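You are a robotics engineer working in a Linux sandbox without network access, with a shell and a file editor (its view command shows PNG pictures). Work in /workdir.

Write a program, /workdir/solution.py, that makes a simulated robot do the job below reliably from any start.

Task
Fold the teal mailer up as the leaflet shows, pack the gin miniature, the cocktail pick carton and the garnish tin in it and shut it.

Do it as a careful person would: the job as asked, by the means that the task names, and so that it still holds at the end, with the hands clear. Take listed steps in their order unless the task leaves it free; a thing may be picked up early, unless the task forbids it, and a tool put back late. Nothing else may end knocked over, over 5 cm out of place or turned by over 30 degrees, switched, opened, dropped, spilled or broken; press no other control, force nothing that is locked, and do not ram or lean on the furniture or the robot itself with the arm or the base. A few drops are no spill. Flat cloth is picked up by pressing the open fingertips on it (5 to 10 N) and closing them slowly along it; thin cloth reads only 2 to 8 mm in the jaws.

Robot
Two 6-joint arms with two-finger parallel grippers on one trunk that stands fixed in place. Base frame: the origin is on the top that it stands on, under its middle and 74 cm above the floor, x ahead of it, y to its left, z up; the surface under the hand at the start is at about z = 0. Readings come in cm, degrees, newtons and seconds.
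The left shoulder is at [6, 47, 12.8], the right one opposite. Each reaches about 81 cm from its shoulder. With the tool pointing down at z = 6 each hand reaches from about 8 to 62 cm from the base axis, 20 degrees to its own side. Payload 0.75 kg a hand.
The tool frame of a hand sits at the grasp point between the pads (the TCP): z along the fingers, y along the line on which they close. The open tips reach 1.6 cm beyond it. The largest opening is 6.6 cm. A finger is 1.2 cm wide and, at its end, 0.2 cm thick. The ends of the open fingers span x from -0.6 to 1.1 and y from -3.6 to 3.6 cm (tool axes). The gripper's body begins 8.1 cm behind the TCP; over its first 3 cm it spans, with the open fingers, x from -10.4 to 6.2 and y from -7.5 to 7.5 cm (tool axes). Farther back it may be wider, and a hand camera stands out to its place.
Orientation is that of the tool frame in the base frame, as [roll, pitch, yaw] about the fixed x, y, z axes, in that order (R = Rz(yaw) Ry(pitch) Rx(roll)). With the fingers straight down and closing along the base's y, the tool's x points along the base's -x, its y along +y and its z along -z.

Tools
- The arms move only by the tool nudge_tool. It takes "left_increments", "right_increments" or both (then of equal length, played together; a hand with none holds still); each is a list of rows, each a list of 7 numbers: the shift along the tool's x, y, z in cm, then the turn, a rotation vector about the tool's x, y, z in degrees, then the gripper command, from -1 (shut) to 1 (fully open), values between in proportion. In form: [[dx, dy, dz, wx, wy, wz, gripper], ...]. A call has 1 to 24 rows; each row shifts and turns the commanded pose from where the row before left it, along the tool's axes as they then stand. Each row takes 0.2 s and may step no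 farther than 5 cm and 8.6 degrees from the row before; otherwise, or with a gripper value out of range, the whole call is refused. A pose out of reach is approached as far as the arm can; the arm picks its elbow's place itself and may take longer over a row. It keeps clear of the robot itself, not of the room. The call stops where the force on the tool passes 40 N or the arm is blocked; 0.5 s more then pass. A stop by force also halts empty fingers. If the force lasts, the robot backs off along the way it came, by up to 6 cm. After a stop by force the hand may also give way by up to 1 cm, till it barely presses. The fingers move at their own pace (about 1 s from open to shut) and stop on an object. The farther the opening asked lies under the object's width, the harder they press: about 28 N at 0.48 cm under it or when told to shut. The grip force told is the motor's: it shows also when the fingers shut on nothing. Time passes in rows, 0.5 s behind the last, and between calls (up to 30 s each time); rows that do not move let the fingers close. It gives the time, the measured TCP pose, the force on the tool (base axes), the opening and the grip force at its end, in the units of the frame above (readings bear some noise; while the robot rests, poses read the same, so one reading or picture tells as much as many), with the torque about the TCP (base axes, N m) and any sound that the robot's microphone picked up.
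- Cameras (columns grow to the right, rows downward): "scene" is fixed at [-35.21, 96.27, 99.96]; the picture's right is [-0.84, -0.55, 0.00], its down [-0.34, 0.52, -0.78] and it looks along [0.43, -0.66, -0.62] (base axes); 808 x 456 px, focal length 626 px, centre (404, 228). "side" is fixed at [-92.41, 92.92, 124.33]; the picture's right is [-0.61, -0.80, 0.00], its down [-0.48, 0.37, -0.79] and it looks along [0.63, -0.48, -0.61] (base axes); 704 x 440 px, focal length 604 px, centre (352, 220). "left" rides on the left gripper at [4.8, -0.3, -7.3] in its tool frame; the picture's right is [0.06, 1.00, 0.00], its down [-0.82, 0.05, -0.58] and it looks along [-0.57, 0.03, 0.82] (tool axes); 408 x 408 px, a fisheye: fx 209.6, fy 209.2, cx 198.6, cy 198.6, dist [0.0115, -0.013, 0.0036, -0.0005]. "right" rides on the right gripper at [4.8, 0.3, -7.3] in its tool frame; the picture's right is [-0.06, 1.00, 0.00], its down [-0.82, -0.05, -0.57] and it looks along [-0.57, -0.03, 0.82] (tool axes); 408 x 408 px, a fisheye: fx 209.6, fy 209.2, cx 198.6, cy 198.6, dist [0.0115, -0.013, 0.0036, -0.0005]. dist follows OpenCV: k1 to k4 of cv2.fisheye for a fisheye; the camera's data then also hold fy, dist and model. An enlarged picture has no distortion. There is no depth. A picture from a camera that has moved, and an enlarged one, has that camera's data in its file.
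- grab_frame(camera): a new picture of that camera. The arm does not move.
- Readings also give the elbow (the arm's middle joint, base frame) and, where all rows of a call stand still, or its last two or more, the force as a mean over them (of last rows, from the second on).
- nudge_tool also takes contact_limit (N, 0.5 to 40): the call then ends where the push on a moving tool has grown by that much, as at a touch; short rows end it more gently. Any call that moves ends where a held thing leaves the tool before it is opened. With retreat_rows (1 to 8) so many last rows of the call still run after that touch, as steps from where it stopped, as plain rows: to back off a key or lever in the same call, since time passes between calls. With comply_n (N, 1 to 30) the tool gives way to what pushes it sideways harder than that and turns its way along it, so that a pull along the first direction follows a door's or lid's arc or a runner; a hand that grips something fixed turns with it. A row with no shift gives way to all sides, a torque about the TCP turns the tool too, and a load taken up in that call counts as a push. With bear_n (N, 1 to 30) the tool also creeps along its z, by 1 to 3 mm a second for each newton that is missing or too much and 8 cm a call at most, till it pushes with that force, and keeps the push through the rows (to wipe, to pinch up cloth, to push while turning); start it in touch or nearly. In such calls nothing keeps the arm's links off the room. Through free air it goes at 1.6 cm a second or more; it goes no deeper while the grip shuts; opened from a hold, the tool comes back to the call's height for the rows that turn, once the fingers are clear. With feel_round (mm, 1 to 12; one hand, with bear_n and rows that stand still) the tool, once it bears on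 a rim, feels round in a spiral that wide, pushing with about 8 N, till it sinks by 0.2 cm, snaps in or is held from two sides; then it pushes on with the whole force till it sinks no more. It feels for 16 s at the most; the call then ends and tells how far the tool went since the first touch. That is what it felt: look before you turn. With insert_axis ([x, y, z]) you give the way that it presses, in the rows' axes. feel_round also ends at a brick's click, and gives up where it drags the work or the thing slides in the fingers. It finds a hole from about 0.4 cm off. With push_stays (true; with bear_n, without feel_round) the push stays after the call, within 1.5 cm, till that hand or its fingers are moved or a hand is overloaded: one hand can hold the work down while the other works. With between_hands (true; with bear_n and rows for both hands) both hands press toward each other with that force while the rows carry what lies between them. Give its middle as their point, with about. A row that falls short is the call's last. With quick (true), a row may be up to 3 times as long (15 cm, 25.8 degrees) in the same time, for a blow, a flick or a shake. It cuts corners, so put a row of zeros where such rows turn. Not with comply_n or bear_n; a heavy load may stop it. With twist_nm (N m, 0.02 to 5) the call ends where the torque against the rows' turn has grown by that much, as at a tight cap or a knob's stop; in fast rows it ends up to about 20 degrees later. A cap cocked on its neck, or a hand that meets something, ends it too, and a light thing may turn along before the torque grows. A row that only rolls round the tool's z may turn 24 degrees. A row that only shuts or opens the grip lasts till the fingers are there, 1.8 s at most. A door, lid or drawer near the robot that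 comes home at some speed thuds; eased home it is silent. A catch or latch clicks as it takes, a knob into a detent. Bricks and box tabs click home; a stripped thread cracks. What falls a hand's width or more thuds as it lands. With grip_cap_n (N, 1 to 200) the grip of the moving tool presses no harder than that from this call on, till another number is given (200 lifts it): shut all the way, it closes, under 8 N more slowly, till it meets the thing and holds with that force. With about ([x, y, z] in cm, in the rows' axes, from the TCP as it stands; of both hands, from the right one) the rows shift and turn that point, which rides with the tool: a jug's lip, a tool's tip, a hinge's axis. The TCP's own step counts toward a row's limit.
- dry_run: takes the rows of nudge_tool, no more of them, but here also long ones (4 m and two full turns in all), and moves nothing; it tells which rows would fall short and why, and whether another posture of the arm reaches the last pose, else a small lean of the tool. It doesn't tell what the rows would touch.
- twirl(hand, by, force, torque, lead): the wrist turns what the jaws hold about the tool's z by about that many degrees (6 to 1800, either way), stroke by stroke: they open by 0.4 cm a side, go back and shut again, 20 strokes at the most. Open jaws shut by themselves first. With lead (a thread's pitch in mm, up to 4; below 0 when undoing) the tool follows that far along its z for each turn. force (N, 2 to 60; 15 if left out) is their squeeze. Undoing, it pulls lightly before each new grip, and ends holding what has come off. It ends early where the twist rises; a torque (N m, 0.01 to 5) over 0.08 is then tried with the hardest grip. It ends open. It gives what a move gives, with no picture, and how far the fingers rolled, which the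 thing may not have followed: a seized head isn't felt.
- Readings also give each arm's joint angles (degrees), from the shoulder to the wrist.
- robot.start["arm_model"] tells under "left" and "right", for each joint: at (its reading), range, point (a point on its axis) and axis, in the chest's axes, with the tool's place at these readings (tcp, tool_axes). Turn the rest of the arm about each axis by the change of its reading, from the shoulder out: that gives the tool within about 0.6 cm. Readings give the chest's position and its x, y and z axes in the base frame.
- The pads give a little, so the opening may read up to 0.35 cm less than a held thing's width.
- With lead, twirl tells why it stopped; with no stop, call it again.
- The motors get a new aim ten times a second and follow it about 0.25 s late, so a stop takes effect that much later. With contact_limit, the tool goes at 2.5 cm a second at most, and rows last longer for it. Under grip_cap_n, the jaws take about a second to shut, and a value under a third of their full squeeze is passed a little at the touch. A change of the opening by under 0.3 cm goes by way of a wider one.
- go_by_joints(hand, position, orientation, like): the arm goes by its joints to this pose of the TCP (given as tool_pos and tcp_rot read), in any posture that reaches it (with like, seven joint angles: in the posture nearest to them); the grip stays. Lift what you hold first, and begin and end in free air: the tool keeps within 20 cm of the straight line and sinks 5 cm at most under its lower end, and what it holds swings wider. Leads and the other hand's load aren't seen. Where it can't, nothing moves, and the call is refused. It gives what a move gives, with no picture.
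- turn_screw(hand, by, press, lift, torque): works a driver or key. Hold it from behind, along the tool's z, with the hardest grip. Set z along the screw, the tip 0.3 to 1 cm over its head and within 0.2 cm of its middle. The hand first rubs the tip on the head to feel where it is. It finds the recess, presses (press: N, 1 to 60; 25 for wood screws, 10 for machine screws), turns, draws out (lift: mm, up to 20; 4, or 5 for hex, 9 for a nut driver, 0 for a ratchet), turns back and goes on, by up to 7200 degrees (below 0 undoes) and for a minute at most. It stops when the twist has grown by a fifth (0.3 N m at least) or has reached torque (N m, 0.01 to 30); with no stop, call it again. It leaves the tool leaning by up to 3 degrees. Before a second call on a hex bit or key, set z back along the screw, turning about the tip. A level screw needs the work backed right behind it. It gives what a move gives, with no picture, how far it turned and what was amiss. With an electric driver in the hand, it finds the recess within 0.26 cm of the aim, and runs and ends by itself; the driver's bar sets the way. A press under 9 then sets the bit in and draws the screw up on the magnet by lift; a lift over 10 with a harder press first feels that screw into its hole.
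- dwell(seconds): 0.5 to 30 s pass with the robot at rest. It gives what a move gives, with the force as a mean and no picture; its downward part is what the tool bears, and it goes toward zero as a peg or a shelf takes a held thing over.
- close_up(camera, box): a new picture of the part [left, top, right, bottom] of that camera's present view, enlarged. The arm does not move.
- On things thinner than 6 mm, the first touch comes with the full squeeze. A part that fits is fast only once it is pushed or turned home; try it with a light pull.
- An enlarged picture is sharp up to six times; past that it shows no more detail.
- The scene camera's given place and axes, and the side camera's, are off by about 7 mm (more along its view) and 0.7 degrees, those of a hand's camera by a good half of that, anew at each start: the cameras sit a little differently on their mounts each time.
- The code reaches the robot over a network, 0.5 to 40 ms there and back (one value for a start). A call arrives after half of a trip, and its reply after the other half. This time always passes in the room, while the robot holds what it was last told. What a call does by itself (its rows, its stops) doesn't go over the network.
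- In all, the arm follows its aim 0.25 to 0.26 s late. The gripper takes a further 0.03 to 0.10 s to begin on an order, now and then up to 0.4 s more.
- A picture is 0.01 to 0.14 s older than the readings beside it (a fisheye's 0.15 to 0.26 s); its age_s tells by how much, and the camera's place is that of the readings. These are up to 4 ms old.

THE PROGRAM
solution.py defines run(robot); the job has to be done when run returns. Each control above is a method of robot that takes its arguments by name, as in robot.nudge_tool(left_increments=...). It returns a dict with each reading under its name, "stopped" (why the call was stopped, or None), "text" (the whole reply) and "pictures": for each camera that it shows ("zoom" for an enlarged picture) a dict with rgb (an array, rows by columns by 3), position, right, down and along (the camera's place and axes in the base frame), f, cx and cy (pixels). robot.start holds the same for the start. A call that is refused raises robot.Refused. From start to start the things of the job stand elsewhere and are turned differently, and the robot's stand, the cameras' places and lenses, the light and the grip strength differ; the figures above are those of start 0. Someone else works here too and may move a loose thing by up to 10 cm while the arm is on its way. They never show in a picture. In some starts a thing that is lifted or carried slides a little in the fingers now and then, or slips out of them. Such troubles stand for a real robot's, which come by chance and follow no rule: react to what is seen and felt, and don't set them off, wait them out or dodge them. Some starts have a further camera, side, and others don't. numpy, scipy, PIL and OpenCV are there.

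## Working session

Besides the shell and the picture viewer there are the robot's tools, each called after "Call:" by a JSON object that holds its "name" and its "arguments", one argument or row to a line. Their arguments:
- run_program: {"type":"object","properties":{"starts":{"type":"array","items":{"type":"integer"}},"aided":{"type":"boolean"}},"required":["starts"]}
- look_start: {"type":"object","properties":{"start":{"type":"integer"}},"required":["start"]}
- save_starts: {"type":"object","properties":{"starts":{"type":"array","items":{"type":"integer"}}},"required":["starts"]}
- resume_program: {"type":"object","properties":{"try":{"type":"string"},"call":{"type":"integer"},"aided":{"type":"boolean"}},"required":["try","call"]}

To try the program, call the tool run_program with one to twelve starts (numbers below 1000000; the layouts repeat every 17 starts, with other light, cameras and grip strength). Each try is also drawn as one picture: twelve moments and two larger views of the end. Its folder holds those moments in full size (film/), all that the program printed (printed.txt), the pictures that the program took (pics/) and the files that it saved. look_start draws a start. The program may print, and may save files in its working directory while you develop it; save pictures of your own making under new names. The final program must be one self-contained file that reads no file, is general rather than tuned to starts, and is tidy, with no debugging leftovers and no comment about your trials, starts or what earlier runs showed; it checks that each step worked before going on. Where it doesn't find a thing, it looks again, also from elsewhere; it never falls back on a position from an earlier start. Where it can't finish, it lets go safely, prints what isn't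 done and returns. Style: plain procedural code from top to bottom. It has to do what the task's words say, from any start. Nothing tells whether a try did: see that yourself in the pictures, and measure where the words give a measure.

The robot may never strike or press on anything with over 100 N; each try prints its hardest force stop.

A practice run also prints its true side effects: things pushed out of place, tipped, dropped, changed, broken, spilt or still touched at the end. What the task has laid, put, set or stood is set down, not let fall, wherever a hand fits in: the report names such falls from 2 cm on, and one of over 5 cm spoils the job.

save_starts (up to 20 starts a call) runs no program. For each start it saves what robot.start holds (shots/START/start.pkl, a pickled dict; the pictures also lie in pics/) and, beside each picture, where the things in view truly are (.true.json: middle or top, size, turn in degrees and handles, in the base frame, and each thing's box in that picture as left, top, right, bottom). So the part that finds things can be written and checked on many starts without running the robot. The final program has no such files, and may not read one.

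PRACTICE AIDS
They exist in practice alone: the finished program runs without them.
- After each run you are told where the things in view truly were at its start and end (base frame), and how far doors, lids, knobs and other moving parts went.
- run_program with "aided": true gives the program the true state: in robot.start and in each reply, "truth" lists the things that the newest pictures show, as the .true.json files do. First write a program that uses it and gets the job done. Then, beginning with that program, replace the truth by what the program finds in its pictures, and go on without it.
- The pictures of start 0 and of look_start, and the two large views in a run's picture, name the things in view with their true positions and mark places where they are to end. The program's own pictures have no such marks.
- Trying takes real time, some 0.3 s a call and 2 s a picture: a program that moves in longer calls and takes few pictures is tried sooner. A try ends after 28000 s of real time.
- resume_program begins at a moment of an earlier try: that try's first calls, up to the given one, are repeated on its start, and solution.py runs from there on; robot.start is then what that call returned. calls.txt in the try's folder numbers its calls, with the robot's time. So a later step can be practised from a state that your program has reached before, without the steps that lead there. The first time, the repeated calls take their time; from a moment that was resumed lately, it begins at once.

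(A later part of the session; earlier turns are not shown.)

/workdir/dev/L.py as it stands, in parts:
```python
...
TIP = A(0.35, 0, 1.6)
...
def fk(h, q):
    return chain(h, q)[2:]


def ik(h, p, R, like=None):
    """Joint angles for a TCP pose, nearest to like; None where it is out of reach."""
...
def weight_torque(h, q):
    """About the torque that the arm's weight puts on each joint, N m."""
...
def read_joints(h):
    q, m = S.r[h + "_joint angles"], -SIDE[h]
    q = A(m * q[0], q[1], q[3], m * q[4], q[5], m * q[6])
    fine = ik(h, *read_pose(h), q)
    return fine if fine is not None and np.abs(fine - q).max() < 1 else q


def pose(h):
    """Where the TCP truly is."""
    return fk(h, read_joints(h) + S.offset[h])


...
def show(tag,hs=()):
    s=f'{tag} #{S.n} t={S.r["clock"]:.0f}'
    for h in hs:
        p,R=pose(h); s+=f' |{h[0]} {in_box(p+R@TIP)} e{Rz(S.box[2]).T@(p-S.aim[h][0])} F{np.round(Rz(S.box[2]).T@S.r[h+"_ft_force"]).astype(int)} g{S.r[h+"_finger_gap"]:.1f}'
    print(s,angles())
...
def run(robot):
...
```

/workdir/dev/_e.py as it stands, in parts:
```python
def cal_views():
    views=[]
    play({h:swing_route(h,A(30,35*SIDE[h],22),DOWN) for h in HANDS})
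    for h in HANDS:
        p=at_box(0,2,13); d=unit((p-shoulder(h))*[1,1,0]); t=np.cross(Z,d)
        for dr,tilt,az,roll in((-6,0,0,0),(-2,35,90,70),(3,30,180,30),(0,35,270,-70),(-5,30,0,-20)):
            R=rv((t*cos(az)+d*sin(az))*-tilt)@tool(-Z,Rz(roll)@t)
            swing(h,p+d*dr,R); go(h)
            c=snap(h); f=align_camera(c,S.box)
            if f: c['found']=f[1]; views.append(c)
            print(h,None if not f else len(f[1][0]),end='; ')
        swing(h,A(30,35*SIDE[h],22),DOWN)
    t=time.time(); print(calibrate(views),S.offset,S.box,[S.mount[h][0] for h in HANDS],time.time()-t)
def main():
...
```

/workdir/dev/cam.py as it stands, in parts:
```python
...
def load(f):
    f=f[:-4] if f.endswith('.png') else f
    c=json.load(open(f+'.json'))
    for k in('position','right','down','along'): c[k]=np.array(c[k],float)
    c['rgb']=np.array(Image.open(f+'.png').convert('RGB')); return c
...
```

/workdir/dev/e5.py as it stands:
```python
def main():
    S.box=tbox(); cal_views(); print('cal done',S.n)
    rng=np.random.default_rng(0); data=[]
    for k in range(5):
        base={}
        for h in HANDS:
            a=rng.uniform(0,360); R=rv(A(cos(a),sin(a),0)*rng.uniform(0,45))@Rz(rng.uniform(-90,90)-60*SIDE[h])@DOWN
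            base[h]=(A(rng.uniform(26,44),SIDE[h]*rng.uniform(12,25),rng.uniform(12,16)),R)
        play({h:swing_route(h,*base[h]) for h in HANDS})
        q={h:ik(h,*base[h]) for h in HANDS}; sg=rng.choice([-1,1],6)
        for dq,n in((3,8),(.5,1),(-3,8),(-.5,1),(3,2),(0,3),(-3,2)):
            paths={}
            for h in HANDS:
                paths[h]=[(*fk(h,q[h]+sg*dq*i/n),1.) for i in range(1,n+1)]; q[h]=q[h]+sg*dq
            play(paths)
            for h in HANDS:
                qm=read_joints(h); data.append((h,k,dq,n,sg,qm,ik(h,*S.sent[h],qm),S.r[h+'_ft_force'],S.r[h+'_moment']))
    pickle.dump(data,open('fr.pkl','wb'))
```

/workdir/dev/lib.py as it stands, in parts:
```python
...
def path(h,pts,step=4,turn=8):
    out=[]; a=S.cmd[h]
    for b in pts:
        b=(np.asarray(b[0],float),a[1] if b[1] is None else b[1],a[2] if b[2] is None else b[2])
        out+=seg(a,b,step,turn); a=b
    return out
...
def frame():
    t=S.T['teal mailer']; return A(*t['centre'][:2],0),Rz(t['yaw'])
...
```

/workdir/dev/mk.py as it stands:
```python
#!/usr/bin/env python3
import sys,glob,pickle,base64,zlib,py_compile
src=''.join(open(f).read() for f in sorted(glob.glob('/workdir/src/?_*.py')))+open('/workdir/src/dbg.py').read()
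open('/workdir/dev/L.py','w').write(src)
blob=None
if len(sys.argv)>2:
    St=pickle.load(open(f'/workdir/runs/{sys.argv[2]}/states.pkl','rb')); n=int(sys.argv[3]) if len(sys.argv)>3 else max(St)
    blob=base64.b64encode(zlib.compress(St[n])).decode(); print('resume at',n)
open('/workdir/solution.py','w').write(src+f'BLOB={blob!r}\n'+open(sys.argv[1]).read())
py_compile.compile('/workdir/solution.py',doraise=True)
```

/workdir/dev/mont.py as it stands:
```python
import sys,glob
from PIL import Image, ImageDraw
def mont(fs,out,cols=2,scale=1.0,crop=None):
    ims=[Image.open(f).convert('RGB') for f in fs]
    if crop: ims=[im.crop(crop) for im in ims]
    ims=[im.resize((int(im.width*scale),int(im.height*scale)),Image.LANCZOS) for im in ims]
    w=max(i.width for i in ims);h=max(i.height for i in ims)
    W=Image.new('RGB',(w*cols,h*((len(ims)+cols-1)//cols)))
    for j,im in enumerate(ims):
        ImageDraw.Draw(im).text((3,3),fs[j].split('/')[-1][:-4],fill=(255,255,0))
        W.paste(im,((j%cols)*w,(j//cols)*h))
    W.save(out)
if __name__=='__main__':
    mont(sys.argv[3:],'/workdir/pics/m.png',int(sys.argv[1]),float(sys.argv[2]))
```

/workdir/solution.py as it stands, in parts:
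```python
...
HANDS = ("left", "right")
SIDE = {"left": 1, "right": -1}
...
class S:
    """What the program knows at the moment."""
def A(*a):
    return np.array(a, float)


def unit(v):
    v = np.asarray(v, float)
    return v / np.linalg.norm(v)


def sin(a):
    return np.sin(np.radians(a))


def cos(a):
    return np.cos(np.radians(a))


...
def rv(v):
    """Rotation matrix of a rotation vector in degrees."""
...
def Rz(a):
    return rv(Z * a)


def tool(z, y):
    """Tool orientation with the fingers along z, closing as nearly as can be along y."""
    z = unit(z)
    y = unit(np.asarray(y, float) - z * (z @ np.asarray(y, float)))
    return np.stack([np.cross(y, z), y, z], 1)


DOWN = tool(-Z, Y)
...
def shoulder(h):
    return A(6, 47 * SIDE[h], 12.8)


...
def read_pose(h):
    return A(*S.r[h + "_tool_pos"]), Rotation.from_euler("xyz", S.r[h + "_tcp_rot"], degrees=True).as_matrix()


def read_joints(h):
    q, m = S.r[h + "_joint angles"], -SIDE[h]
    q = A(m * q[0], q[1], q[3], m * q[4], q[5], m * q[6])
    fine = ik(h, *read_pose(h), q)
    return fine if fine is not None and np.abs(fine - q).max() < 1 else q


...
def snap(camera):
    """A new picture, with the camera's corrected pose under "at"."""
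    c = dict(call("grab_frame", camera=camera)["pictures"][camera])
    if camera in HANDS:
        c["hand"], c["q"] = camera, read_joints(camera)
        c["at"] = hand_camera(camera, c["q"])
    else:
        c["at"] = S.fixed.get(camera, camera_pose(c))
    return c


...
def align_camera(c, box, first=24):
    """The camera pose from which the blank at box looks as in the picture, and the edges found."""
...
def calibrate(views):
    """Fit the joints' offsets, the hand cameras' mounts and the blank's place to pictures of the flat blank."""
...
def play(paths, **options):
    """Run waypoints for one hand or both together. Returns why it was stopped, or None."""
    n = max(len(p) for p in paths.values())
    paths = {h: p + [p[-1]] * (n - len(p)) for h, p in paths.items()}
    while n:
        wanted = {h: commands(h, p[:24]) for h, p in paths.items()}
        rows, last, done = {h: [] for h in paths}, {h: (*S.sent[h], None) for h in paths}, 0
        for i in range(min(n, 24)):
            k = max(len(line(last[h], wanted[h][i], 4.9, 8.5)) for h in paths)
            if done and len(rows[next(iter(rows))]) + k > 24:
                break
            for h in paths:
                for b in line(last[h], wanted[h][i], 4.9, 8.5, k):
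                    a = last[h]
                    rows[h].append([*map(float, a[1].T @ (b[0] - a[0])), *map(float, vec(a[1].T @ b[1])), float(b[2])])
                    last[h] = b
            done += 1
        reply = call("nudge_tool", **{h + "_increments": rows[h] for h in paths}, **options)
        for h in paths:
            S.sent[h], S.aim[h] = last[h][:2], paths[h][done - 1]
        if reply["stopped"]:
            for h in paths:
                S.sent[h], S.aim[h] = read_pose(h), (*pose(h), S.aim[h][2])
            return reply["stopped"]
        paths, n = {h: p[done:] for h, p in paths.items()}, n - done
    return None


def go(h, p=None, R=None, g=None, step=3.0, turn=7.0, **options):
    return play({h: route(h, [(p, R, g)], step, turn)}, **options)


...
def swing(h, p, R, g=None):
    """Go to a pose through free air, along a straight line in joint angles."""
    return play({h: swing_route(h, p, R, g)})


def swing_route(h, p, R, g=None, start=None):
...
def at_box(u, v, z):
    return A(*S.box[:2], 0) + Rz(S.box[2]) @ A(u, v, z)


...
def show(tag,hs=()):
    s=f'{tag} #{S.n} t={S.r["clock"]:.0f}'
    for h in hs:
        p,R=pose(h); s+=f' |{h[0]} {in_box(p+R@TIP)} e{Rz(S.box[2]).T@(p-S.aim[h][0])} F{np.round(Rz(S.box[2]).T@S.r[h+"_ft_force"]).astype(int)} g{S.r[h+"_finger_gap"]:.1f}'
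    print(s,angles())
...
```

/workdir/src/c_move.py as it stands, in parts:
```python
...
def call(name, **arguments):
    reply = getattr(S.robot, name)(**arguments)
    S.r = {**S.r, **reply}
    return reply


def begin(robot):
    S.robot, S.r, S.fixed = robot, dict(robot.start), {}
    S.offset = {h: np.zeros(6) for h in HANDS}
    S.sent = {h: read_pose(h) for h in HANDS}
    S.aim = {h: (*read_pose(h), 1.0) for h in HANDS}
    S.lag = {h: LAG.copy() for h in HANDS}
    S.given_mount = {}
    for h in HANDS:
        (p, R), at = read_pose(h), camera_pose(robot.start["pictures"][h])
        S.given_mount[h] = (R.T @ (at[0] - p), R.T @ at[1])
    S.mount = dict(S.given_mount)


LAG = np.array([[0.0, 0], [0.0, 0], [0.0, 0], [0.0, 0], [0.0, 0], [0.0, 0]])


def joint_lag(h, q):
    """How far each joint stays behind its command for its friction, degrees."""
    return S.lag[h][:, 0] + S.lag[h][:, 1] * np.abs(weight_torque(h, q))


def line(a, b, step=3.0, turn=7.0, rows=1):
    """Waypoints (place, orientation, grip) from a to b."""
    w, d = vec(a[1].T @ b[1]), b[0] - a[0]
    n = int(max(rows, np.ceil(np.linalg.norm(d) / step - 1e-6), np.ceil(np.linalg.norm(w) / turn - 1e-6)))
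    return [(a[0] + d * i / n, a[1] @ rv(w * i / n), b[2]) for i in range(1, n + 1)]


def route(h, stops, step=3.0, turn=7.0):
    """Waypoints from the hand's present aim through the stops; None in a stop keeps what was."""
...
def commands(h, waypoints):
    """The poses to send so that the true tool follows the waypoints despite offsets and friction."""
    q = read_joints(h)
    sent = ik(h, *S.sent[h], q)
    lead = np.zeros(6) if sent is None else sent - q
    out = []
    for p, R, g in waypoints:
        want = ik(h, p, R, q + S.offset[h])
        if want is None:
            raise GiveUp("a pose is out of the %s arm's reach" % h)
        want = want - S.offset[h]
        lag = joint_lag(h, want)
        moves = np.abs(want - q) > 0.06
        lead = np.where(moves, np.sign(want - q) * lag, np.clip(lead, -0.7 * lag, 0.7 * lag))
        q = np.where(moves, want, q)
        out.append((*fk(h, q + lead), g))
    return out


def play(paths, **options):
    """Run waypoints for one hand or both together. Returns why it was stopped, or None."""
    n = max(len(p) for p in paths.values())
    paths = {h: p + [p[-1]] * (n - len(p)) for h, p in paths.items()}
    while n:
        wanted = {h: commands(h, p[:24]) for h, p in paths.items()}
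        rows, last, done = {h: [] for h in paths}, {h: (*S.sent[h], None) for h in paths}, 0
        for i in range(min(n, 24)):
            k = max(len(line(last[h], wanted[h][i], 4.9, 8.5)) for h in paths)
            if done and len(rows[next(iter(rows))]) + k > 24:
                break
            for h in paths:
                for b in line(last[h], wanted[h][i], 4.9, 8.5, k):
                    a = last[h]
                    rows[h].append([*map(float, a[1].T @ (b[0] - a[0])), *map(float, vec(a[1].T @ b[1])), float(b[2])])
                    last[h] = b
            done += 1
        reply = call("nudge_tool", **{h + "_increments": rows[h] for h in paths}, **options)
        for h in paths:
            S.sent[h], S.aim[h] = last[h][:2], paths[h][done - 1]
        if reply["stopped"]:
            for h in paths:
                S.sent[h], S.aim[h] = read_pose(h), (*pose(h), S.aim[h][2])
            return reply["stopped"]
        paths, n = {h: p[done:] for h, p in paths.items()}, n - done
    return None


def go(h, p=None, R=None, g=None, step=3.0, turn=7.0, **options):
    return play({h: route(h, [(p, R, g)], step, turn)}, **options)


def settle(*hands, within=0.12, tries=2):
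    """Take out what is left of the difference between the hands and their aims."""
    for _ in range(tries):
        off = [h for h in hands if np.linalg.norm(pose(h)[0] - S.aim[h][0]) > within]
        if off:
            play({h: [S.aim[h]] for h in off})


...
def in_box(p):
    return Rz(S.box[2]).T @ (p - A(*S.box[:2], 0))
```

```bash
cd /workdir; cat > dev/mock.py <<'E'
#!/usr/bin/env python3
"""kinematic-only check of solution.py: reach, joint limits, row limits"""
import sys,pickle,json,glob,runpy,os,numpy as np
from scipy.spatial.transform import Rotation as Rot
G=runpy.run_path('/workdir/solution.py'); G=G['run'].__globals__
st=int(sys.argv[1]); s=pickle.load(open(f'/workdir/shots/{st}/start.pkl','rb'))
T={}
for f in glob.glob(f'/workdir/shots/{st}/pics/*.true.json'):
    for t in json.load(open(f))['things']: T[t['name']]=t
s['truth']=list(T.values())
class Mock:
    class Refused(Exception): pass
    def __init__(m):
        m.start=s; m.t=0; m.n=0; m.p={}; m.q={}; m.g={h:1 for h in G['HANDS']}; m.worst={}
        sent=None
        if G.get('BLOB'):
            import base64,zlib; d=pickle.loads(zlib.decompress(base64.b64decode(G['BLOB']))); sent=d['sent']; m.n=d['n']
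        for h in G['HANDS']:
            m.p[h]=sent[h] if sent else (np.array(s[h+'_tool_pos']),Rot.from_euler('xyz',s[h+'_tcp_rot'],degrees=True).as_matrix()); m.q[h]=G['ik'](h,*m.p[h])
        m.start={**s,**m.reply(),'pictures':s['pictures']}
    def reply(m):
        r={'stopped':None,'text':'','clock':m.t,'truth':s['truth'],'pictures':{}}
        for h in m.p:
            q=m.q[h];k=-G['SIDE'][h]
            r.update({h+'_tool_pos':list(m.p[h][0]),h+'_tcp_rot':list(Rot.from_matrix(m.p[h][1]).as_euler('xyz',degrees=True)),h+'_joint angles':[k*q[0],q[1],0,q[2],k*q[3],q[4],k*q[5]],h+'_ft_force':[0,0,0],h+'_moment':[0,0,0],h+'_finger_gap':3.3*(m.g[h]+1),h+'_grasp_force':0})
        return r
    def nudge_tool(m,**k):
        m.n+=1; n=0; bad={}
        for h in m.p:
            rows=k.get(h+'_increments') or []; n=max(n,len(rows)); assert len(rows)<=24
            for r in rows:
                assert np.linalg.norm(r[:3])<=5 and np.linalg.norm(r[3:6])<=8.6 and abs(r[6])<=1,r
                p,R=m.p[h]; m.p[h]=(p+R@r[:3],R@G['rv'](np.array(r[3:6]))); q=G['ik'](h,*m.p[h],m.q[h]); m.g[h]=r[6]
                if q is None: bad[h]='REACH'; continue
                if G['margin'](q)<3 or abs(q[4])<10 or np.abs(q-m.q[h]).max()>25: bad[h]=('LIMIT/SING',q.round())
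                m.q[h]=q
        if bad: print('   !!',m.n,bad)
        m.t+=.5+.2*n; return m.reply()
    def dwell(m,seconds): m.n+=1; m.t+=seconds; return m.reply()
    def grab_frame(m,camera): m.n+=1; r=m.reply(); r['pictures']={camera:s['pictures'][camera]}; return r
    def close_up(m,camera,box): m.n+=1; return {'stopped':None,'text':'','pictures':{'zoom':s['pictures']['scene']}}
G['calibrate']=lambda v:0; G['align_camera']=lambda *a,**k:None; G['MOCK']=True
if len(sys.argv)<3: G['show']=lambda *a,**k:None
os.makedirs('/tmp/mock',exist_ok=True); os.chdir('/tmp/mock'); m=Mock(); G['run'](m); print('mock ok t=',round(m.t),'calls',m.n)
E
chmod +x dev/mock.py
cat > dev/cal0.py <<'E'
def cal_views():
    views=[]
    play({h:swing_route(h,A(30,35*SIDE[h],22),DOWN) for h in HANDS})
    for h in HANDS:
        p=at_box(0,2,13); d=unit((p-shoulder(h))*[1,1,0]); t=np.cross(Z,d)
        for dr,tilt,az,roll in((-6,0,0,0),(-8,35,90,70),(-2,35,0,30),(-8,35,270,-70),(-12,25,180,-20)):
            R=rv((t*cos(az)+d*sin(az))*-tilt)@tool(-Z,Rz(roll)@t)
            swing(h,p+d*dr,R); go(h)
            c=snap(h); f=align_camera(c,S.box)
            if f: c['found']=f[1]; views.append(c)
            print(h[0],None if not f else len(f[1][0]),end='; ')
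        swing(h,A(30,35*SIDE[h],22),DOWN)
    t=time.time(); print(calibrate(views),S.offset,S.box,[S.mount[h][0] for h in HANDS],time.time()-t)
E
sed -i 's/rng.uniform(26,44),SIDE\[h\]\*rng.uniform(12,25)/rng.uniform(26,36),SIDE[h]*rng.uniform(14,25)/' dev/e5.py
cat dev/cal0.py dev/e5.py > dev/_e.py; dev/mk.py dev/_e.py; dev/mock.py 4 | tail; dev/mock.py 5 | tail -3
```

```text
l None; l None; l None; l None; l None; r None; r None; r None; r None; r None; 0 {'left': array([0., 0., 0., 0., 0., 0.]), 'right': array([0., 0., 0., 0., 0., 0.])} [31.5  5.6 90. ] [array([ 4.91, -0.27, -7.3 ]), array([ 4.87,  0.31, -7.26])] 5.7220458984375e-06
cal done 33
mock ok t= 108 calls 73
l None; l None; l None; l None; l None; r None; r None; r None; r None; r None; 0 {'left': array([0., 0., 0., 0., 0., 0.]), 'right': array([0., 0., 0., 0., 0., 0.])} [26.4  5.8 99. ] [array([ 4.88, -0.38, -7.32]), array([ 4.86,  0.22, -7.24])] 5.9604644775390625e-06
cal done 33
mock ok t= 109 calls 73
```

Call:
{"name": "run_program", "arguments": {
  "starts": [4,5],
  "aided": true
}}

```text
start 4: the program ran to its end; ended at 114 s after 73 calls; force stops 0; side effects: none; picture: runs/009_start4/film.png
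truly, at the start (base frame, cm): teal mailer middle [31.5, 5.6, 0.1], turned 90.0 degrees; gin miniature middle [30.1, -28.4, 1.0], turned 151.0 degrees; teal mailer inside top [31.1, 5.6, 0.2], turned 90.0 degrees; cocktail pick carton middle [35.3, 27.5, 1.0], turned -45.0 degrees; garnish tin middle [7.7, 33.7, 0.9], turned -108.0 degrees; teal mailer left outer wall middle [31.5, -5.7, 0.1], turned to -0.0 degrees (shut 90.0, open 0.0); teal mailer left back ear middle [23.6, -5.0, 0.1], turned to 0.0 degrees (shut 90.0, open 0.0); teal mailer left wall top middle [31.4, -8.6, 0.1], turned to 0.0 degrees (shut 90.0, open 0.0); teal mailer back wall middle [23.5, 5.7, 0.1], turned to -0.0 degrees (shut 90.0, open 0.0); teal mailer left inner wall middle [31.4, -11.5, 0.1], turned to 0.0 degrees (shut 90.0, open 0.0); teal mailer left front ear middle [39.3, -5.1, 0.1], turned to -0.0 degrees (shut 90.0, open 0.0); teal mailer front wall middle [39.6, 5.5, 0.1], turned to 0.0 degrees (shut 90.0, open 0.0); teal mailer left lid wing middle [15.3, -4.0, 0.1], turned to 0.0 degrees (shut 90.0, open 0.0); teal mailer lid middle [15.6, 5.7, 0.1], turned to -0.0 degrees (shut 90.0, open 0.0); teal mailer right inner wall middle [31.7, 22.7, 0.1], turned to -0.0 degrees (shut 90.0, open 0.0); teal mailer right back ear middle [23.7, 16.3, 0.1], turned to 0.0 degrees (shut 90.0, open 0.0)
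truly, at the end (base frame, cm): teal mailer middle [31.5, 5.6, 0.1], turned 90.0 degrees; gin miniature middle [30.1, -28.4, 1.0], turned 151.0 degrees; teal mailer inside top [31.1, 5.6, 0.2], turned 90.0 degrees; cocktail pick carton middle [35.3, 27.5, 1.0], turned -45.0 degrees; garnish tin middle [7.7, 33.7, 0.9], turned -108.0 degrees; teal mailer right outer wall middle [31.6, 16.9, 0.1], turned to -0.0 degrees (shut 90.0, open 0.0); teal mailer right wall top middle [31.7, 19.8, 0.1], turned to -0.0 degrees (shut 90.0, open 0.0); teal mailer right inner wall middle [31.7, 22.7, 0.1], turned to -0.0 degrees (shut 90.0, open 0.0); teal mailer right back ear middle [23.7, 16.3, 0.1], turned to 0.0 degrees (shut 90.0, open 0.0); teal mailer right front ear middle [39.5, 16.2, 0.1], turned to -0.0 degrees (shut 90.0, open 0.0); teal mailer left inner wall middle [31.4, -11.5, 0.1], turned to 0.0 degrees (shut 90.0, open 0.0); teal mailer back wall middle [23.5, 5.7, 0.1], turned to -0.0 degrees (shut 90.0, open 0.0); teal mailer front wall middle [39.6, 5.5, 0.1], turned to 0.0 degrees (shut 90.0, open 0.0); teal mailer left wall top middle [31.4, -8.6, 0.1], turned to 0.0 degrees (shut 90.0, open 0.0); teal mailer right lid wing middle [15.5, 15.5, 0.1], turned to 0.0 degrees (shut 90.0, open 0.0); teal mailer left outer wall middle [31.5, -5.7, 0.1], turned to -0.0 degrees (shut 90.0, open 0.0)
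truly, parts that move: teal mailer left outer wall turns from 90 (shut) to 0 (open) degrees: -0 at the start, -0 to -0 on the way, -0 at the end; teal mailer left back ear turns from 90 (shut) to 0 (open) degrees: 0 at the start, 0 to 0 on the way, 0 at the end; teal mailer left wall top turns from 90 (shut) to 0 (open) degrees: 0 at the start, 0 to 0 on the way, 0 at the end; teal mailer back wall turns from 90 (shut) to 0 (open) degrees: -0 at the start, -0 to -0 on the way, -0 at the end; teal mailer left inner wall turns from 90 (shut) to 0 (open) degrees: 0 at the start, 0 to 0 on the way, 0 at the end; teal mailer left front ear turns from 90 (shut) to 0 (open) degrees: -0 at the start, -0 to -0 on the way, -0 at the end; teal mailer front wall turns from 90 (shut) to 0 (open) degrees: 0 at the start, 0 to 0 on the way, 0 at the end; teal mailer left lid wing turns from 90 (shut) to 0 (open) degrees: 0 at the start, 0 to 0 on the way, 0 at the end
l 247; l 246; l 164; l 215; l 262; r 278; r 231; r 166; r 242; r 246; 0.19298268512394443 {'left': array([-0.49, -0.74,  1.05,  1.23, -2.81, -2.96]), 'right': array([-0.72, -0.65,  0.66,  3.24, -2.92,  3.59])} [32.2   5.88 89.74] [array([ 4.36, -0.1 , -6.62]), array([ 4.63,  0.6 , -6.62])] 1.2584030628204346
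cal done 33

start 5: the program ran to its end; ended at 115 s after 73 calls; force stops 0; side effects: none; picture: runs/009_start5/film.png
truly, at the start (base frame, cm): teal mailer middle [26.4, 5.8, 0.1], turned 99.0 degrees; gin miniature middle [28.0, -26.6, 1.0], turned 42.0 degrees; teal mailer inside top [26.0, 5.7, 0.2], turned 99.0 degrees; cocktail pick carton middle [8.3, 22.2, 0.9], turned -11.0 degrees; garnish tin middle [18.1, 36.9, 0.9], turned -39.0 degrees; teal mailer left outer wall middle [28.1, -5.4, 0.1], turned to -0.0 degrees (shut 90.0, open 0.0); teal mailer left front ear middle [35.8, -3.6, 0.1], turned to -0.0 degrees (shut 90.0, open 0.0); teal mailer left wall top middle [28.5, -8.3, 0.1], turned to 0.0 degrees (shut 90.0, open 0.0); teal mailer front wall middle [34.4, 7.0, 0.1], turned to 0.0 degrees (shut 90.0, open 0.0); teal mailer left back ear middle [20.2, -5.9, 0.1], turned to 0.0 degrees (shut 90.0, open 0.0); teal mailer left inner wall middle [29.0, -11.1, 0.1], turned to 0.0 degrees (shut 90.0, open 0.0); teal mailer back wall middle [18.5, 4.6, 0.1], turned to -0.0 degrees (shut 90.0, open 0.0); teal mailer right outer wall middle [24.8, 17.0, 0.1], turned to -0.0 degrees (shut 90.0, open 0.0); teal mailer right front ear middle [32.7, 17.5, 0.1], turned to -0.0 degrees (shut 90.0, open 0.0); teal mailer left lid wing middle [11.9, -6.2, 0.1], turned to 0.0 degrees (shut 90.0, open 0.0); teal mailer right inner wall middle [23.9, 22.7, 0.1], turned to 0.0 degrees (shut 90.0, open 0.0)
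truly, at the end (base frame, cm): teal mailer middle [26.4, 5.8, 0.1], turned 99.0 degrees; gin miniature middle [28.0, -26.6, 1.0], turned 42.0 degrees; teal mailer inside top [26.0, 5.7, 0.2], turned 99.0 degrees; cocktail pick carton middle [8.3, 22.2, 0.9], turned -11.0 degrees; garnish tin middle [18.1, 36.9, 0.9], turned -39.0 degrees; teal mailer right front ear middle [32.7, 17.5, 0.1], turned to -0.0 degrees (shut 90.0, open 0.0); teal mailer right outer wall middle [24.8, 17.0, 0.1], turned to -0.0 degrees (shut 90.0, open 0.0); teal mailer right wall top middle [24.3, 19.9, 0.1], turned to 0.0 degrees (shut 90.0, open 0.0); teal mailer front wall middle [34.4, 7.0, 0.1], turned to 0.0 degrees (shut 90.0, open 0.0); teal mailer right inner wall middle [23.9, 22.7, 0.1], turned to 0.0 degrees (shut 90.0, open 0.0); teal mailer left inner wall middle [29.0, -11.1, 0.1], turned to 0.0 degrees (shut 90.0, open 0.0); teal mailer left wall top middle [28.5, -8.3, 0.1], turned to 0.0 degrees (shut 90.0, open 0.0); teal mailer right back ear middle [17.1, 15.2, 0.1], turned to 0.0 degrees (shut 90.0, open 0.0); teal mailer left outer wall middle [28.1, -5.4, 0.1], turned to -0.0 degrees (shut 90.0, open 0.0); teal mailer left back ear middle [20.2, -5.9, 0.1], turned to 0.0 degrees (shut 90.0, open 0.0); teal mailer back wall middle [18.5, 4.6, 0.1], turned to -0.0 degrees (shut 90.0, open 0.0)
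truly, parts that move: teal mailer left outer wall turns from 90 (shut) to 0 (open) degrees: -0 at the start, -0 to -0 on the way, -0 at the end; teal mailer left front ear turns from 90 (shut) to 0 (open) degrees: -0 at the start, -0 to -0 on the way, -0 at the end; teal mailer left wall top turns from 90 (shut) to 0 (open) degrees: 0 at the start, 0 to 0 on the way, 0 at the end; teal mailer front wall turns from 90 (shut) to 0 (open) degrees: 0 at the start, 0 to 0 on the way, 0 at the end; teal mailer left back ear turns from 90 (shut) to 0 (open) degrees: 0 at the start, 0 to 0 on the way, 0 at the end; teal mailer left inner wall turns from 90 (shut) to 0 (open) degrees: 0 at the start, 0 to 0 on the way, 0 at the end; teal mailer back wall turns from 90 (shut) to 0 (open) degrees: -0 at the start, -0 to -0 on the way, -0 at the end; teal mailer right outer wall turns from 90 (shut) to 0 (open) degrees: -0 at the start, -0 to -0 on the way, -0 at the end
l 221; l 184; l 137; l 190; l 226; r 254; r 205; r 127; r 219; r 209; 0.1785963490392158 {'left': array([-0.06, -0.03,  0.  ,  0.42,  1.73,  1.48]), 'right': array([ 0.77,  0.55, -0.61, -1.03,  0.71, -0.71])} [26.    5.94 98.83] [array([ 4.35, -0.37, -7.09]), array([ 5.09,  0.77, -7.42])] 0.920243501663208
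cal done 33
```

```bash
cd /workdir; python3 - <<'E'
import sys; sys.path.insert(0,'/workdir/dev')
from L import *
for run in('009_start4','009_start5'):
  D=pickle.load(open(f'runs/{run}/fr.pkl','rb'))
  for hh in HANDS:
    for k in (0,2,4):
        d=[x for x in D if x[0]==hh and x[1]==k]
        g=weight_torque(hh,d[0][5])
        lag=np.array([(x[6]-x[5])*x[4] for x in d])
        print(run[4:],hh[0],'g',g[1:5].round(1),'half',(lag[1]-lag[3])/2,'bias',(lag[1]+lag[3])/2*d[0][4],'8rows',((lag[0]-lag[2])/2)[:3],'2rows',((lag[4]-lag[6])/2)[:3],'wait',(lag[5]-lag[4])[:3])
E
```

```text
start4 l g [3.4 3.5 0.1 0. ] half [0.18 0.83 0.5  0.31 0.16 0.32] bias [ 0.28 -0.02 -0.18 -0.67 -0.01  0.49] 8rows [0.11 0.88 0.37] 2rows [0.06 0.91 0.5 ] wait [-0.11 -0.16 -0.05]
start4 l g [4.8 3.4 0.1 0.1] half [0.11 0.96 0.51 0.07 0.22 0.31] bias [ 0.15 -0.22 -0.13 -0.63 -0.09  0.47] 8rows [0.24 0.89 0.54] 2rows [0.19 1.02 0.44] wait [-0.04 -0.1  -0.05]
start4 l g [5.6 3.7 0.2 0.1] half [0.26 1.06 0.56 0.17 0.16 0.23] bias [ 0.03 -0.38 -0.09 -0.52 -0.02  0.06] 8rows [0.21 1.   0.55] 2rows [0.12 1.15 0.42] wait [-0.11 -0.12 -0.05]
start4 r g [ 5.9  3.2  0.4 -0.2] half [0.26 1.19 0.34 0.15 0.36 0.16] bias [ 0.05 -0.05 -0.18 -0.47  0.3   0.14] 8rows [0.23 1.02 0.41] 2rows [0.22 1.06 0.48] wait [-0.07 -0.06 -0.02]
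start4 r g [ 6.7  2.9  0.1 -0.5] half [0.18 1.27 0.33 0.13 0.28 0.29] bias [-0.09 -0.07 -0.17 -0.25  0.43 -0.19] 8rows [0.19 1.26 0.37] 2rows [0.2  1.23 0.47] wait [-0.05 -0.06 -0.18]
start4 r g [ 5.7  3.4 -0.4 -0.2] half [0.21 1.07 0.49 0.2  0.29 0.19] bias [ 0.22 -0.09 -0.49 -0.38  0.14  0.61] 8rows [0.2  0.98 0.57] 2rows [0.17 1.13 0.42] wait [ 0.   -0.09 -0.03]
start5 l g [3.4 3.5 0.1 0.1] half [-0.03  0.75  0.48  0.28  0.33  0.35] bias [ 0.31 -0.18 -0.07 -0.55  0.07  0.52] 8rows [0.04 0.83 0.31] 2rows [0.41 0.79 0.55] wait [-0.05 -0.09 -0.14]
start5 l g [4.8 3.5 0.1 0.2] half [0.09 0.91 0.56 0.11 0.2  0.11] bias [ 0.23 -0.46  0.07 -0.39 -0.14  0.36] 8rows [0.24 1.   0.33] 2rows [0.14 0.8  0.79] wait [-0.21 -0.01 -0.34]
start5 l g [5.6 3.8 0.2 0.1] half [0.06 0.95 0.48 0.07 0.17 0.14] bias [ 0.14 -0.49 -0.09 -0.36 -0.09  0.32] 8rows [0.03 0.95 0.41] 2rows [0.02 0.97 0.4 ] wait [ 0.02 -0.01 -0.09]
start5 r g [ 5.8  3.2  0.3 -0.1] half [0.13 1.13 0.1  0.11 0.43 0.12] bias [ 0.11 -0.02  0.03 -0.4   0.32  0.16] 8rows [0.04 1.15 0.1 ] 2rows [0.11 1.1  0.53] wait [-0.04  0.06 -0.2 ]
start5 r g [ 6.7  2.9  0.1 -0.5] half [0.12 1.09 0.28 0.12 0.31 0.33] bias [ 0.01 -0.13  0.   -0.15  0.19 -0.08] 8rows [0.14 1.26 0.14] 2rows [0.07 1.19 0.45] wait [-0.03 -0.11 -0.12]
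start5 r g [ 5.7  3.4 -0.5 -0.1] half [0.22 1.06 0.16 0.12 0.4  0.25] bias [ 0.41 -0.05 -0.33 -0.23 -0.12  0.49] 8rows [0.15 1.01 0.41] 2rows [0.15 1.14 0.3 ] wait [-0.06 -0.08 -0.11]
```

```bash
cd /workdir; python3 - <<'E'
import sys; sys.path.insert(0,'/workdir/dev')
from L import *
rows=[]
for run in('009_start4','009_start5'):
  for h,k,dq,n,sg,qm,qs,F,Mo in pickle.load(open(f'runs/{run}/fr.pkl','rb')):
    if dq: rows.append((run,h,qm,qs-qm,np.sign(sg*dq),weight_torque(h,qm),abs(dq/n)))
for j in range(6):
  for sel in (('009_start4','left'),('009_start4','right'),('009_start5','left'),('009_start5','right'),None):
    R=[r for r in rows if sel is None or r[:2]==sel]
    Am=np.array([[r[4][j],r[4][j]*abs(r[5][j]),1,r[2][j]/100,r[5][j]] for r in R]); y=np.array([r[3][j] for r in R])
    if j in(0,2,3,5): Am[:,1]=0
    if j==2: Am[:,4]=0
    x=np.linalg.lstsq(np.vstack([Am,np.eye(5)*.05]),np.r_[y,np.zeros(5)],rcond=None)[0]; print(j,sel and sel[0][-1]+sel[1][0],x,'rms',(Am@x-y).std().round(2),'qrange',Am[:,3].min().round(1),Am[:,3].max().round(1))
E
```

```text
0 4l [ 0.18  0.   -0.49 -1.3   0.  ] rms 0.1 qrange -0.5 -0.4
0 4r [ 0.21  0.    0.48 -0.9   0.  ] rms 0.09 qrange 0.3 0.6
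0 5l [ 0.12  0.   -0.74 -1.95  0.  ] rms 0.13 qrange -0.6 -0.4
0 5r [ 0.15 -0.    0.75 -1.21  0.  ] rms 0.1 qrange 0.3 0.6
0 None [ 0.15 -0.    0.16 -0.07  0.  ] rms 0.16 qrange -0.6 0.6
1 4l [ 0.52  0.1   0.37 -0.1  -0.13] rms 0.09 qrange -0.1 0.3
1 4r [ 0.58  0.09  0.91  0.2  -0.17] rms 0.1 qrange 0.1 0.3
1 5l [ 0.42  0.09  0.45  0.37 -0.17] rms 0.1 qrange -0.1 0.3
1 5r [ 0.5   0.1   2.07  1.95 -0.4 ] rms 0.12 qrange 0.1 0.3
1 None [ 0.41  0.11  0.97  1.68 -0.24] rms 0.21 qrange -0.1 0.3
2 4l [ 0.49  0.    0.35 -0.44  0.  ] rms 0.11 qrange 0.7 1.2
2 4r [ 0.47  0.    0.18 -0.49  0.  ] rms 0.17 qrange 0.8 1.0
2 5l [ 0.51  0.    0.25 -0.19  0.  ] rms 0.2 qrange 0.8 1.2
2 5r [ 0.33 -0.    0.47 -0.66  0.  ] rms 0.21 qrange 0.8 1.1
2 None [ 0.45  0.   -0.08 -0.04  0.  ] rms 0.23 qrange 0.7 1.2
3 4l [ 0.21 -0.   -0.41 -2.38 -1.34] rms 0.13 qrange -0.1 0.1
3 4r [ 0.17  0.   -0.26  1.04  0.92] rms 0.13 qrange -0.4 0.3
3 5l [ 0.12 -0.   -0.31 -1.56 -1.1 ] rms 0.15 qrange -0.1 0.1
3 5r [ 0.18  0.   -0.26  0.58  0.5 ] rms 0.13 qrange -0.3 0.4
3 None [ 0.16 -0.   -0.37 -0.61 -0.61] rms 0.18 qrange -0.4 0.4
4 4l [ 0.24  0.17  0.18 -0.25 -0.37] rms 0.12 qrange 0.6 1.2
4 4r [ 0.21  0.07  1.44 -1.61 -1.41] rms 0.13 qrange 0.8 1.1
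4 5l [ 0.22 -0.11  1.11 -1.59 -1.75] rms 0.18 qrange 0.5 1.1
4 5r [ 0.36 -0.17  2.34 -3.19 -2.99] rms 0.15 qrange 0.8 1.1
4 None [ 0.22  0.11  1.37 -1.84 -2.05] rms 0.18 qrange 0.5 1.2
5 4l [0.19 0.   0.26 0.15 2.54] rms 0.21 qrange -0.2 1.0
5 4r [0.16 0.   0.32 0.48 2.42] rms 0.23 qrange -0.9 0.6
5 5l [ 0.15 -0.    0.18  0.25  1.52] rms 0.23 qrange -0.2 0.9
5 5r [ 0.24 -0.    0.34  0.27  2.23] rms 0.23 qrange -0.8 0.6
5 None [0.19 0.   0.26 0.2  1.69] rms 0.24 qrange -0.9 1.0
```

```bash
cd /workdir; python3 - <<'E'
s=open('src/c_move.py').read()
s=s.replace("    S.lag = {h: LAG.copy() for h in HANDS}\n","    S.bias = {h: np.zeros(6) for h in HANDS}\n")
a=s.index("LAG = np.array"); b=s.index("def line(")
s=s[:a]+'''def joint_lag(h, q):
    """How far each joint stays behind its command for its friction, degrees."""
    return A(0.15, 0.42, 0.45, 0.16, 0.23, 0.18) + A(0, 0.105, 0, 0, 0.1, 0) * np.abs(weight_torque(h, q))


'''+s[b:]
s=s.replace("lead = np.zeros(6) if sent is None else sent - q\n","lead = np.zeros(6) if sent is None else sent - q - S.bias[h]\n")
s=s.replace("out.append((*fk(h, q + lead), g))","out.append((*fk(h, q + lead + S.bias[h]), g))")
s=s.replace("def play(paths, **options):","def play(paths, pressing=(), **options):")
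s=s.replace('''            return reply["stopped"]
''','''            return reply["stopped"]
        for h in paths:
            if h not in pressing:
                q = read_joints(h) + S.offset[h]
                short = ik(h, *S.aim[h][:2], q) - q
                S.bias[h] = np.clip(S.bias[h] + 0.5 * np.clip(short, -0.6, 0.6), -0.8, 0.8)
''')
s=s.replace('''def go(h, p=None, R=None, g=None, step=3.0, turn=7.0, **options):
    return play({h: route(h, [(p, R, g)], step, turn)}, **options)''','''def go(h, p=None, R=None, g=None, step=3.0, turn=7.0, press=False, **options):
    return play({h: route(h, [(p, R, g)], step, turn)}, (h,) if press else (), **options)''')
s+='''

def gap_to_grip(gap):
    return float(np.clip(gap / 3.3 - 1, -1, 1))


def lean(d, e, sx=1):
    """Box-frame orientation: fingers toward the level direction d, e degrees below the level,
    one finger above the other; sx chooses which of the two."""
    d = unit(A(d[0], d[1], 0))
    z, x = d * cos(e) - Z * sin(e), sx * np.cross(Z, d)
    return np.stack([x, np.cross(z, x), z], 1)


def tip_at(p, R, gap=0.0, finger=0):
    """The waypoint that has a fingertip (finger -1 or 1, or 0 for the middle) at p; p and R in the box frame."""
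    R = Rz(S.box[2]) @ R
    return at_box(*p) - R @ (TIP + Y * finger * gap / 2), R, gap_to_grip(gap)
'''
open('src/c_move.py','w').write(s)
E
cat > dev/e6.py <<'E'
def main():
    S.bias={h:np.zeros(6) for h in HANDS}
    call('grab_frame',camera='scene')
    Rl=lean((-1,0),65,1)
    swing('left',*tip_at((1,0,4),Rl)); go('left',*tip_at((1,0,.5),Rl)); settle('left'); show('l',['left'])
    go('left',*tip_at((1,0,-.7),Rl),press=True); show('l',['left'])
    R=lean((1,0),50,1); f=-1
    def T(u,z): return tip_at((u,0,z),R,6.6,f)
    def sh(tag):
        p,Rr=pose('right'); show(tag+str(in_box(p+Rr@(TIP+Y*f*3.3))),['right'])
    swing('right',*T(-21,4)); go('right',*T(-21,1)); settle('right'); sh('a')
    for z in(.4,.1,-.1,-.2): go('right',*T(-21,z),press=True); sh(f'dn{z}')
    for u in(-20,-19.6,-19.3,-19.0): go('right',*T(u,-.1),press=True); sh(f'in{u}')
    c=S.r; call('close_up',camera='right',box=[60,110,200,220])
    for u,z in((-19,.2),(-19,.5),(-18.9,1),(-18.7,2),(-18.3,3)): go('right',*T(u,z),step=.25,press=True); sh(f'up{z}')
    call('grab_frame',camera='right')
    call('grab_frame',camera='left')
    show('end',HANDS)
E
dev/mk.py dev/e6.py 009_start5 33; dev/mock.py 5
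```

```text
resume at 33
mock ok t= 26 calls 60
```

Call:
{"name": "resume_program", "arguments": {
  "try": "009_start5",
  "call": 33,
  "aided": true
}}

```text
start 5: the program ran to its end; ended at 74 s after 26 calls; force stops 0; side effects: kit box is still touched; kit box left inner is still touched; picture: runs/010_start5/film.png
truly, at the start (base frame, cm): teal mailer middle [26.4, 5.8, 0.1], turned 99.0 degrees; gin miniature middle [28.0, -26.6, 1.0], turned 42.0 degrees; teal mailer inside top [26.0, 5.7, 0.2], turned 99.0 degrees; cocktail pick carton middle [8.3, 22.2, 0.9], turned -11.0 degrees; garnish tin middle [18.1, 36.9, 0.9], turned -39.0 degrees; teal mailer left outer wall middle [28.1, -5.4, 0.1], turned to -0.0 degrees (shut 90.0, open 0.0); teal mailer left front ear middle [35.8, -3.6, 0.1], turned to -0.0 degrees (shut 90.0, open 0.0); teal mailer left wall top middle [28.5, -8.3, 0.1], turned to 0.0 degrees (shut 90.0, open 0.0); teal mailer front wall middle [34.4, 7.0, 0.1], turned to 0.0 degrees (shut 90.0, open 0.0); teal mailer left back ear middle [20.2, -5.9, 0.1], turned to 0.0 degrees (shut 90.0, open 0.0); teal mailer left inner wall middle [29.0, -11.1, 0.1], turned to 0.0 degrees (shut 90.0, open 0.0); teal mailer back wall middle [18.5, 4.6, 0.1], turned to -0.0 degrees (shut 90.0, open 0.0); teal mailer right outer wall middle [24.8, 17.0, 0.1], turned to -0.0 degrees (shut 90.0, open 0.0); teal mailer right front ear middle [32.7, 17.5, 0.1], turned to -0.0 degrees (shut 90.0, open 0.0); teal mailer left lid wing middle [11.9, -6.2, 0.1], turned to 0.0 degrees (shut 90.0, open 0.0); teal mailer right inner wall middle [23.9, 22.7, 0.1], turned to 0.0 degrees (shut 90.0, open 0.0)
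truly, at the end (base frame, cm): teal mailer middle [26.6, 5.8, 0.1], turned 99.0 degrees; gin miniature middle [28.0, -26.6, 1.0], turned 42.0 degrees; teal mailer inside top [26.2, 5.7, 0.2], turned 99.0 degrees; cocktail pick carton middle [8.3, 22.2, 0.9], turned -11.0 degrees; garnish tin middle [18.1, 36.9, 0.9], turned -39.0 degrees; teal mailer left inner wall middle [29.2, -10.6, 1.8], turned to 26.1 degrees (shut 90.0, open 0.0); teal mailer left wall top middle [28.8, -8.3, 0.1], turned to 11.3 degrees (shut 90.0, open 0.0); teal mailer back wall middle [18.6, 4.5, 0.1], turned to 0.0 degrees (shut 90.0, open 0.0); teal mailer front wall middle [34.5, 7.0, 0.1], turned to 0.1 degrees (shut 90.0, open 0.0); teal mailer left outer wall middle [28.3, -5.4, 0.1], turned to -0.1 degrees (shut 90.0, open 0.0); teal mailer right outer wall middle [24.8, 16.9, 0.1], turned to 0.0 degrees (shut 90.0, open 0.0); teal mailer left front ear middle [36.0, -3.6, 0.1], turned to 0.0 degrees (shut 90.0, open 0.0); teal mailer right back ear middle [17.1, 15.1, 0.1], turned to 0.0 degrees (shut 90.0, open 0.0); teal mailer right front ear middle [32.7, 17.5, 0.1], turned to 0.0 degrees (shut 90.0, open 0.0); teal mailer left back ear middle [20.4, -6.0, 0.1], turned to 0.0 degrees (shut 90.0, open 0.0); teal mailer right wall top middle [24.4, 19.8, 0.1], turned to -0.0 degrees (shut 90.0, open 0.0)
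truly, parts that move: teal mailer left outer wall turns from 90 (shut) to 0 (open) degrees: -0 at the start, -0.1 to -0 on the way, -0.1 at the end; teal mailer left front ear turns from 90 (shut) to 0 (open) degrees: -0 at the start, -0 to -0 on the way, 0 at the end; teal mailer left wall top turns from 90 (shut) to 0 (open) degrees: 0 at the start, 0 to 11.3 on the way, 11.3 at the end; teal mailer front wall turns from 90 (shut) to 0 (open) degrees: 0 at the start, 0 to 0.1 on the way, 0.1 at the end; teal mailer left back ear turns from 90 (shut) to 0 (open) degrees: 0 at the start, 0 to 0 on the way, 0 at the end; teal mailer left inner wall turns from 90 (shut) to 0 (open) degrees: 0 at the start, 0 to 26.1 on the way, 26.1 at the end; teal mailer back wall turns from 90 (shut) to 0 (open) degrees: -0 at the start, -0 to -0 on the way, 0 at the end; teal mailer right outer wall turns from 90 (shut) to 0 (open) degrees: -0 at the start, -0 to -0 on the way, 0 at the end
l #39 t=57 |l [ 0.97 -0.01  0.51] e[-0.04 -0.01  0.01] F[ 0  0 -4] g0.0  M[26.4, 5.8, 0.1]y99t0
l #40 t=58 |l [ 0.62 -0.24  0.16] e[-0.35 -0.23  0.84] F[ 3  1 18] g0.0  M[26.5, 5.7, 0.1]y99t0
a[-20.94   0.07   0.95] #43 t=62 |r [-18.42   0.06   3.07] e[ 0.05  0.05 -0.05] F[-1  0  3] g6.6  M[26.5, 5.7, 0.1]y99t0
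dn0.4[-20.97   0.07   0.39] #44 t=63 |r [-18.45   0.08   2.51] e[ 0.02  0.08 -0.01] F[0 1 3] g6.6  M[26.5, 5.7, 0.1]y99t0
dn0.1[-20.97  -0.03   0.23] #45 t=64 |r [-18.44  -0.03   2.35] e[ 0.03 -0.02  0.13] F[-4  5  3] g6.6  M[26.5, 5.7, 0.1]y99t0
dn-0.1[-20.87  -0.17   0.19] #46 t=64 |r [-18.35  -0.17   2.33] e[ 0.11 -0.15  0.3 ] F[-2  2  2] g6.6  M[26.5, 5.7, 0.1]y99t0
dn-0.2[-20.93  -0.12   0.04] #47 t=65 |r [-18.41  -0.1    2.18] e[ 0.05 -0.09  0.25] F[ 2 -2  4] g6.5  M[26.5, 5.7, 0.1]y99t0
in-20[-20.24  -0.2    0.09] #48 t=66 |r [-17.71  -0.2    2.22] e[-0.24 -0.18  0.2 ] F[-13   6  11] g6.6  M[26.5, 5.7, 0.1]y99t0
in-19.6[-19.89  -0.34   0.06] #49 t=67 |r [-17.37  -0.33   2.18] e[-0.3  -0.31  0.17] F[-11   6   5] g6.6  M[26.5, 5.7, 0.1]y99t0
in-19.3[-19.85  -0.46   0.07] #50 t=67 |r [-17.32  -0.45   2.19] e[-0.54 -0.43  0.17] F[-17   6   9] g6.6  M[26.5, 5.7, 0.1]y99t0
in-19.0[-19.8   -0.56   0.08] #51 t=68 |r [-17.27  -0.58   2.19] e[-0.79 -0.56  0.17] F[-22   7  10] g6.6  M[26.6, 5.7, 0.1]y99t0
up0.2[-19.79  -0.57   0.09] #53 t=69 |r [-17.24  -0.57   2.19] e[-0.76 -0.55 -0.12] F[-10  -6  -3] g6.6  M[26.6, 5.7, 0.1]y99t0
up0.5[-19.8   -0.33   0.12] #54 t=70 |r [-17.24  -0.35   2.2 ] e[-0.75 -0.33 -0.4 ] F[-11   0  -6] g6.6  M[26.6, 5.7, 0.1]y99t0
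up1[-19.74  -0.34   0.68] #55 t=71 |r [-17.18  -0.36   2.77] e[-0.8  -0.34 -0.33] F[-12  -1  -4] g6.6 lt=3 li=4 M[26.6, 5.7, 0.1]y99t0
up2[-19.45  -0.37   1.86] #56 t=73 |r [-16.89  -0.4    3.95] e[-0.71 -0.38 -0.16] F[-15   4  -1] g6.6 lt=8 li=12 M[26.6, 5.8, 0.1]y99t0
up3[-18.67  -0.38   3.31] #57 t=74 |r [-16.14  -0.39   5.43] e[-0.37 -0.36  0.31] F[-10   4   2] g6.6 lt=11 li=26 M[26.6, 5.8, 0.1]y99t0
end #59 t=74 |l [ 0.67 -0.29  0.13] e[-0.29 -0.26  0.81] F[ 5  1 16] g0.0 |r [-16.14  -0.39   5.43] e[-0.37 -0.36  0.31] F[-10   4   2] g6.6 lt=11 li=26 M[26.6, 5.8, 0.1]y99t0
```

```bash
cd /workdir; cat > dev/last.sh <<'E'
#!/bin/bash
# last.sh cols scale n [pattern]
cd /workdir; d=$(ls -d runs/* | tail -1); python3 dev/mont.py $1 $2 $(ls $d/pics/*${4}.png | tail -$3); echo $d
E
chmod +x dev/last.sh; dev/last.sh 3 1 3; head -c 3500 $(ls -d runs/* | tail -1)/printed.txt | head -8
```

```text
runs/010_start5
l #39 t=57 |l [ 0.97 -0.01  0.51] e[-0.04 -0.01  0.01] F[ 0  0 -4] g0.0  M[26.4, 5.8, 0.1]y99t0
l #40 t=58 |l [ 0.62 -0.24  0.16] e[-0.35 -0.23  0.84] F[ 3  1 18] g0.0  M[26.5, 5.7, 0.1]y99t0
a[-20.94   0.07   0.95] #43 t=62 |r [-18.42   0.06   3.07] e[ 0.05  0.05 -0.05] F[-1  0  3] g6.6  M[26.5, 5.7, 0.1]y99t0
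dn0.4[-20.97   0.07   0.39] #44 t=63 |r [-18.45   0.08   2.51] e[ 0.02  0.08 -0.01] F[0 1 3] g6.6  M[26.5, 5.7, 0.1]y99t0
dn0.1[-20.97  -0.03   0.23] #45 t=64 |r [-18.44  -0.03   2.35] e[ 0.03 -0.02  0.13] F[-4  5  3] g6.6  M[26.5, 5.7, 0.1]y99t0
dn-0.1[-20.87  -0.17   0.19] #46 t=64 |r [-18.35  -0.17   2.33] e[ 0.11 -0.15  0.3 ] F[-2  2  2] g6.6  M[26.5, 5.7, 0.1]y99t0
dn-0.2[-20.93  -0.12   0.04] #47 t=65 |r [-18.41  -0.1    2.18] e[ 0.05 -0.09  0.25] F[ 2 -2  4] g6.5  M[26.5, 5.7, 0.1]y99t0
in-20[-20.24  -0.2    0.09] #48 t=66 |r [-17.71  -0.2    2.22] e[-0.24 -0.18  0.2 ] F[-13   6  11] g6.6  M[26.5, 5.7, 0.1]y99t0
```

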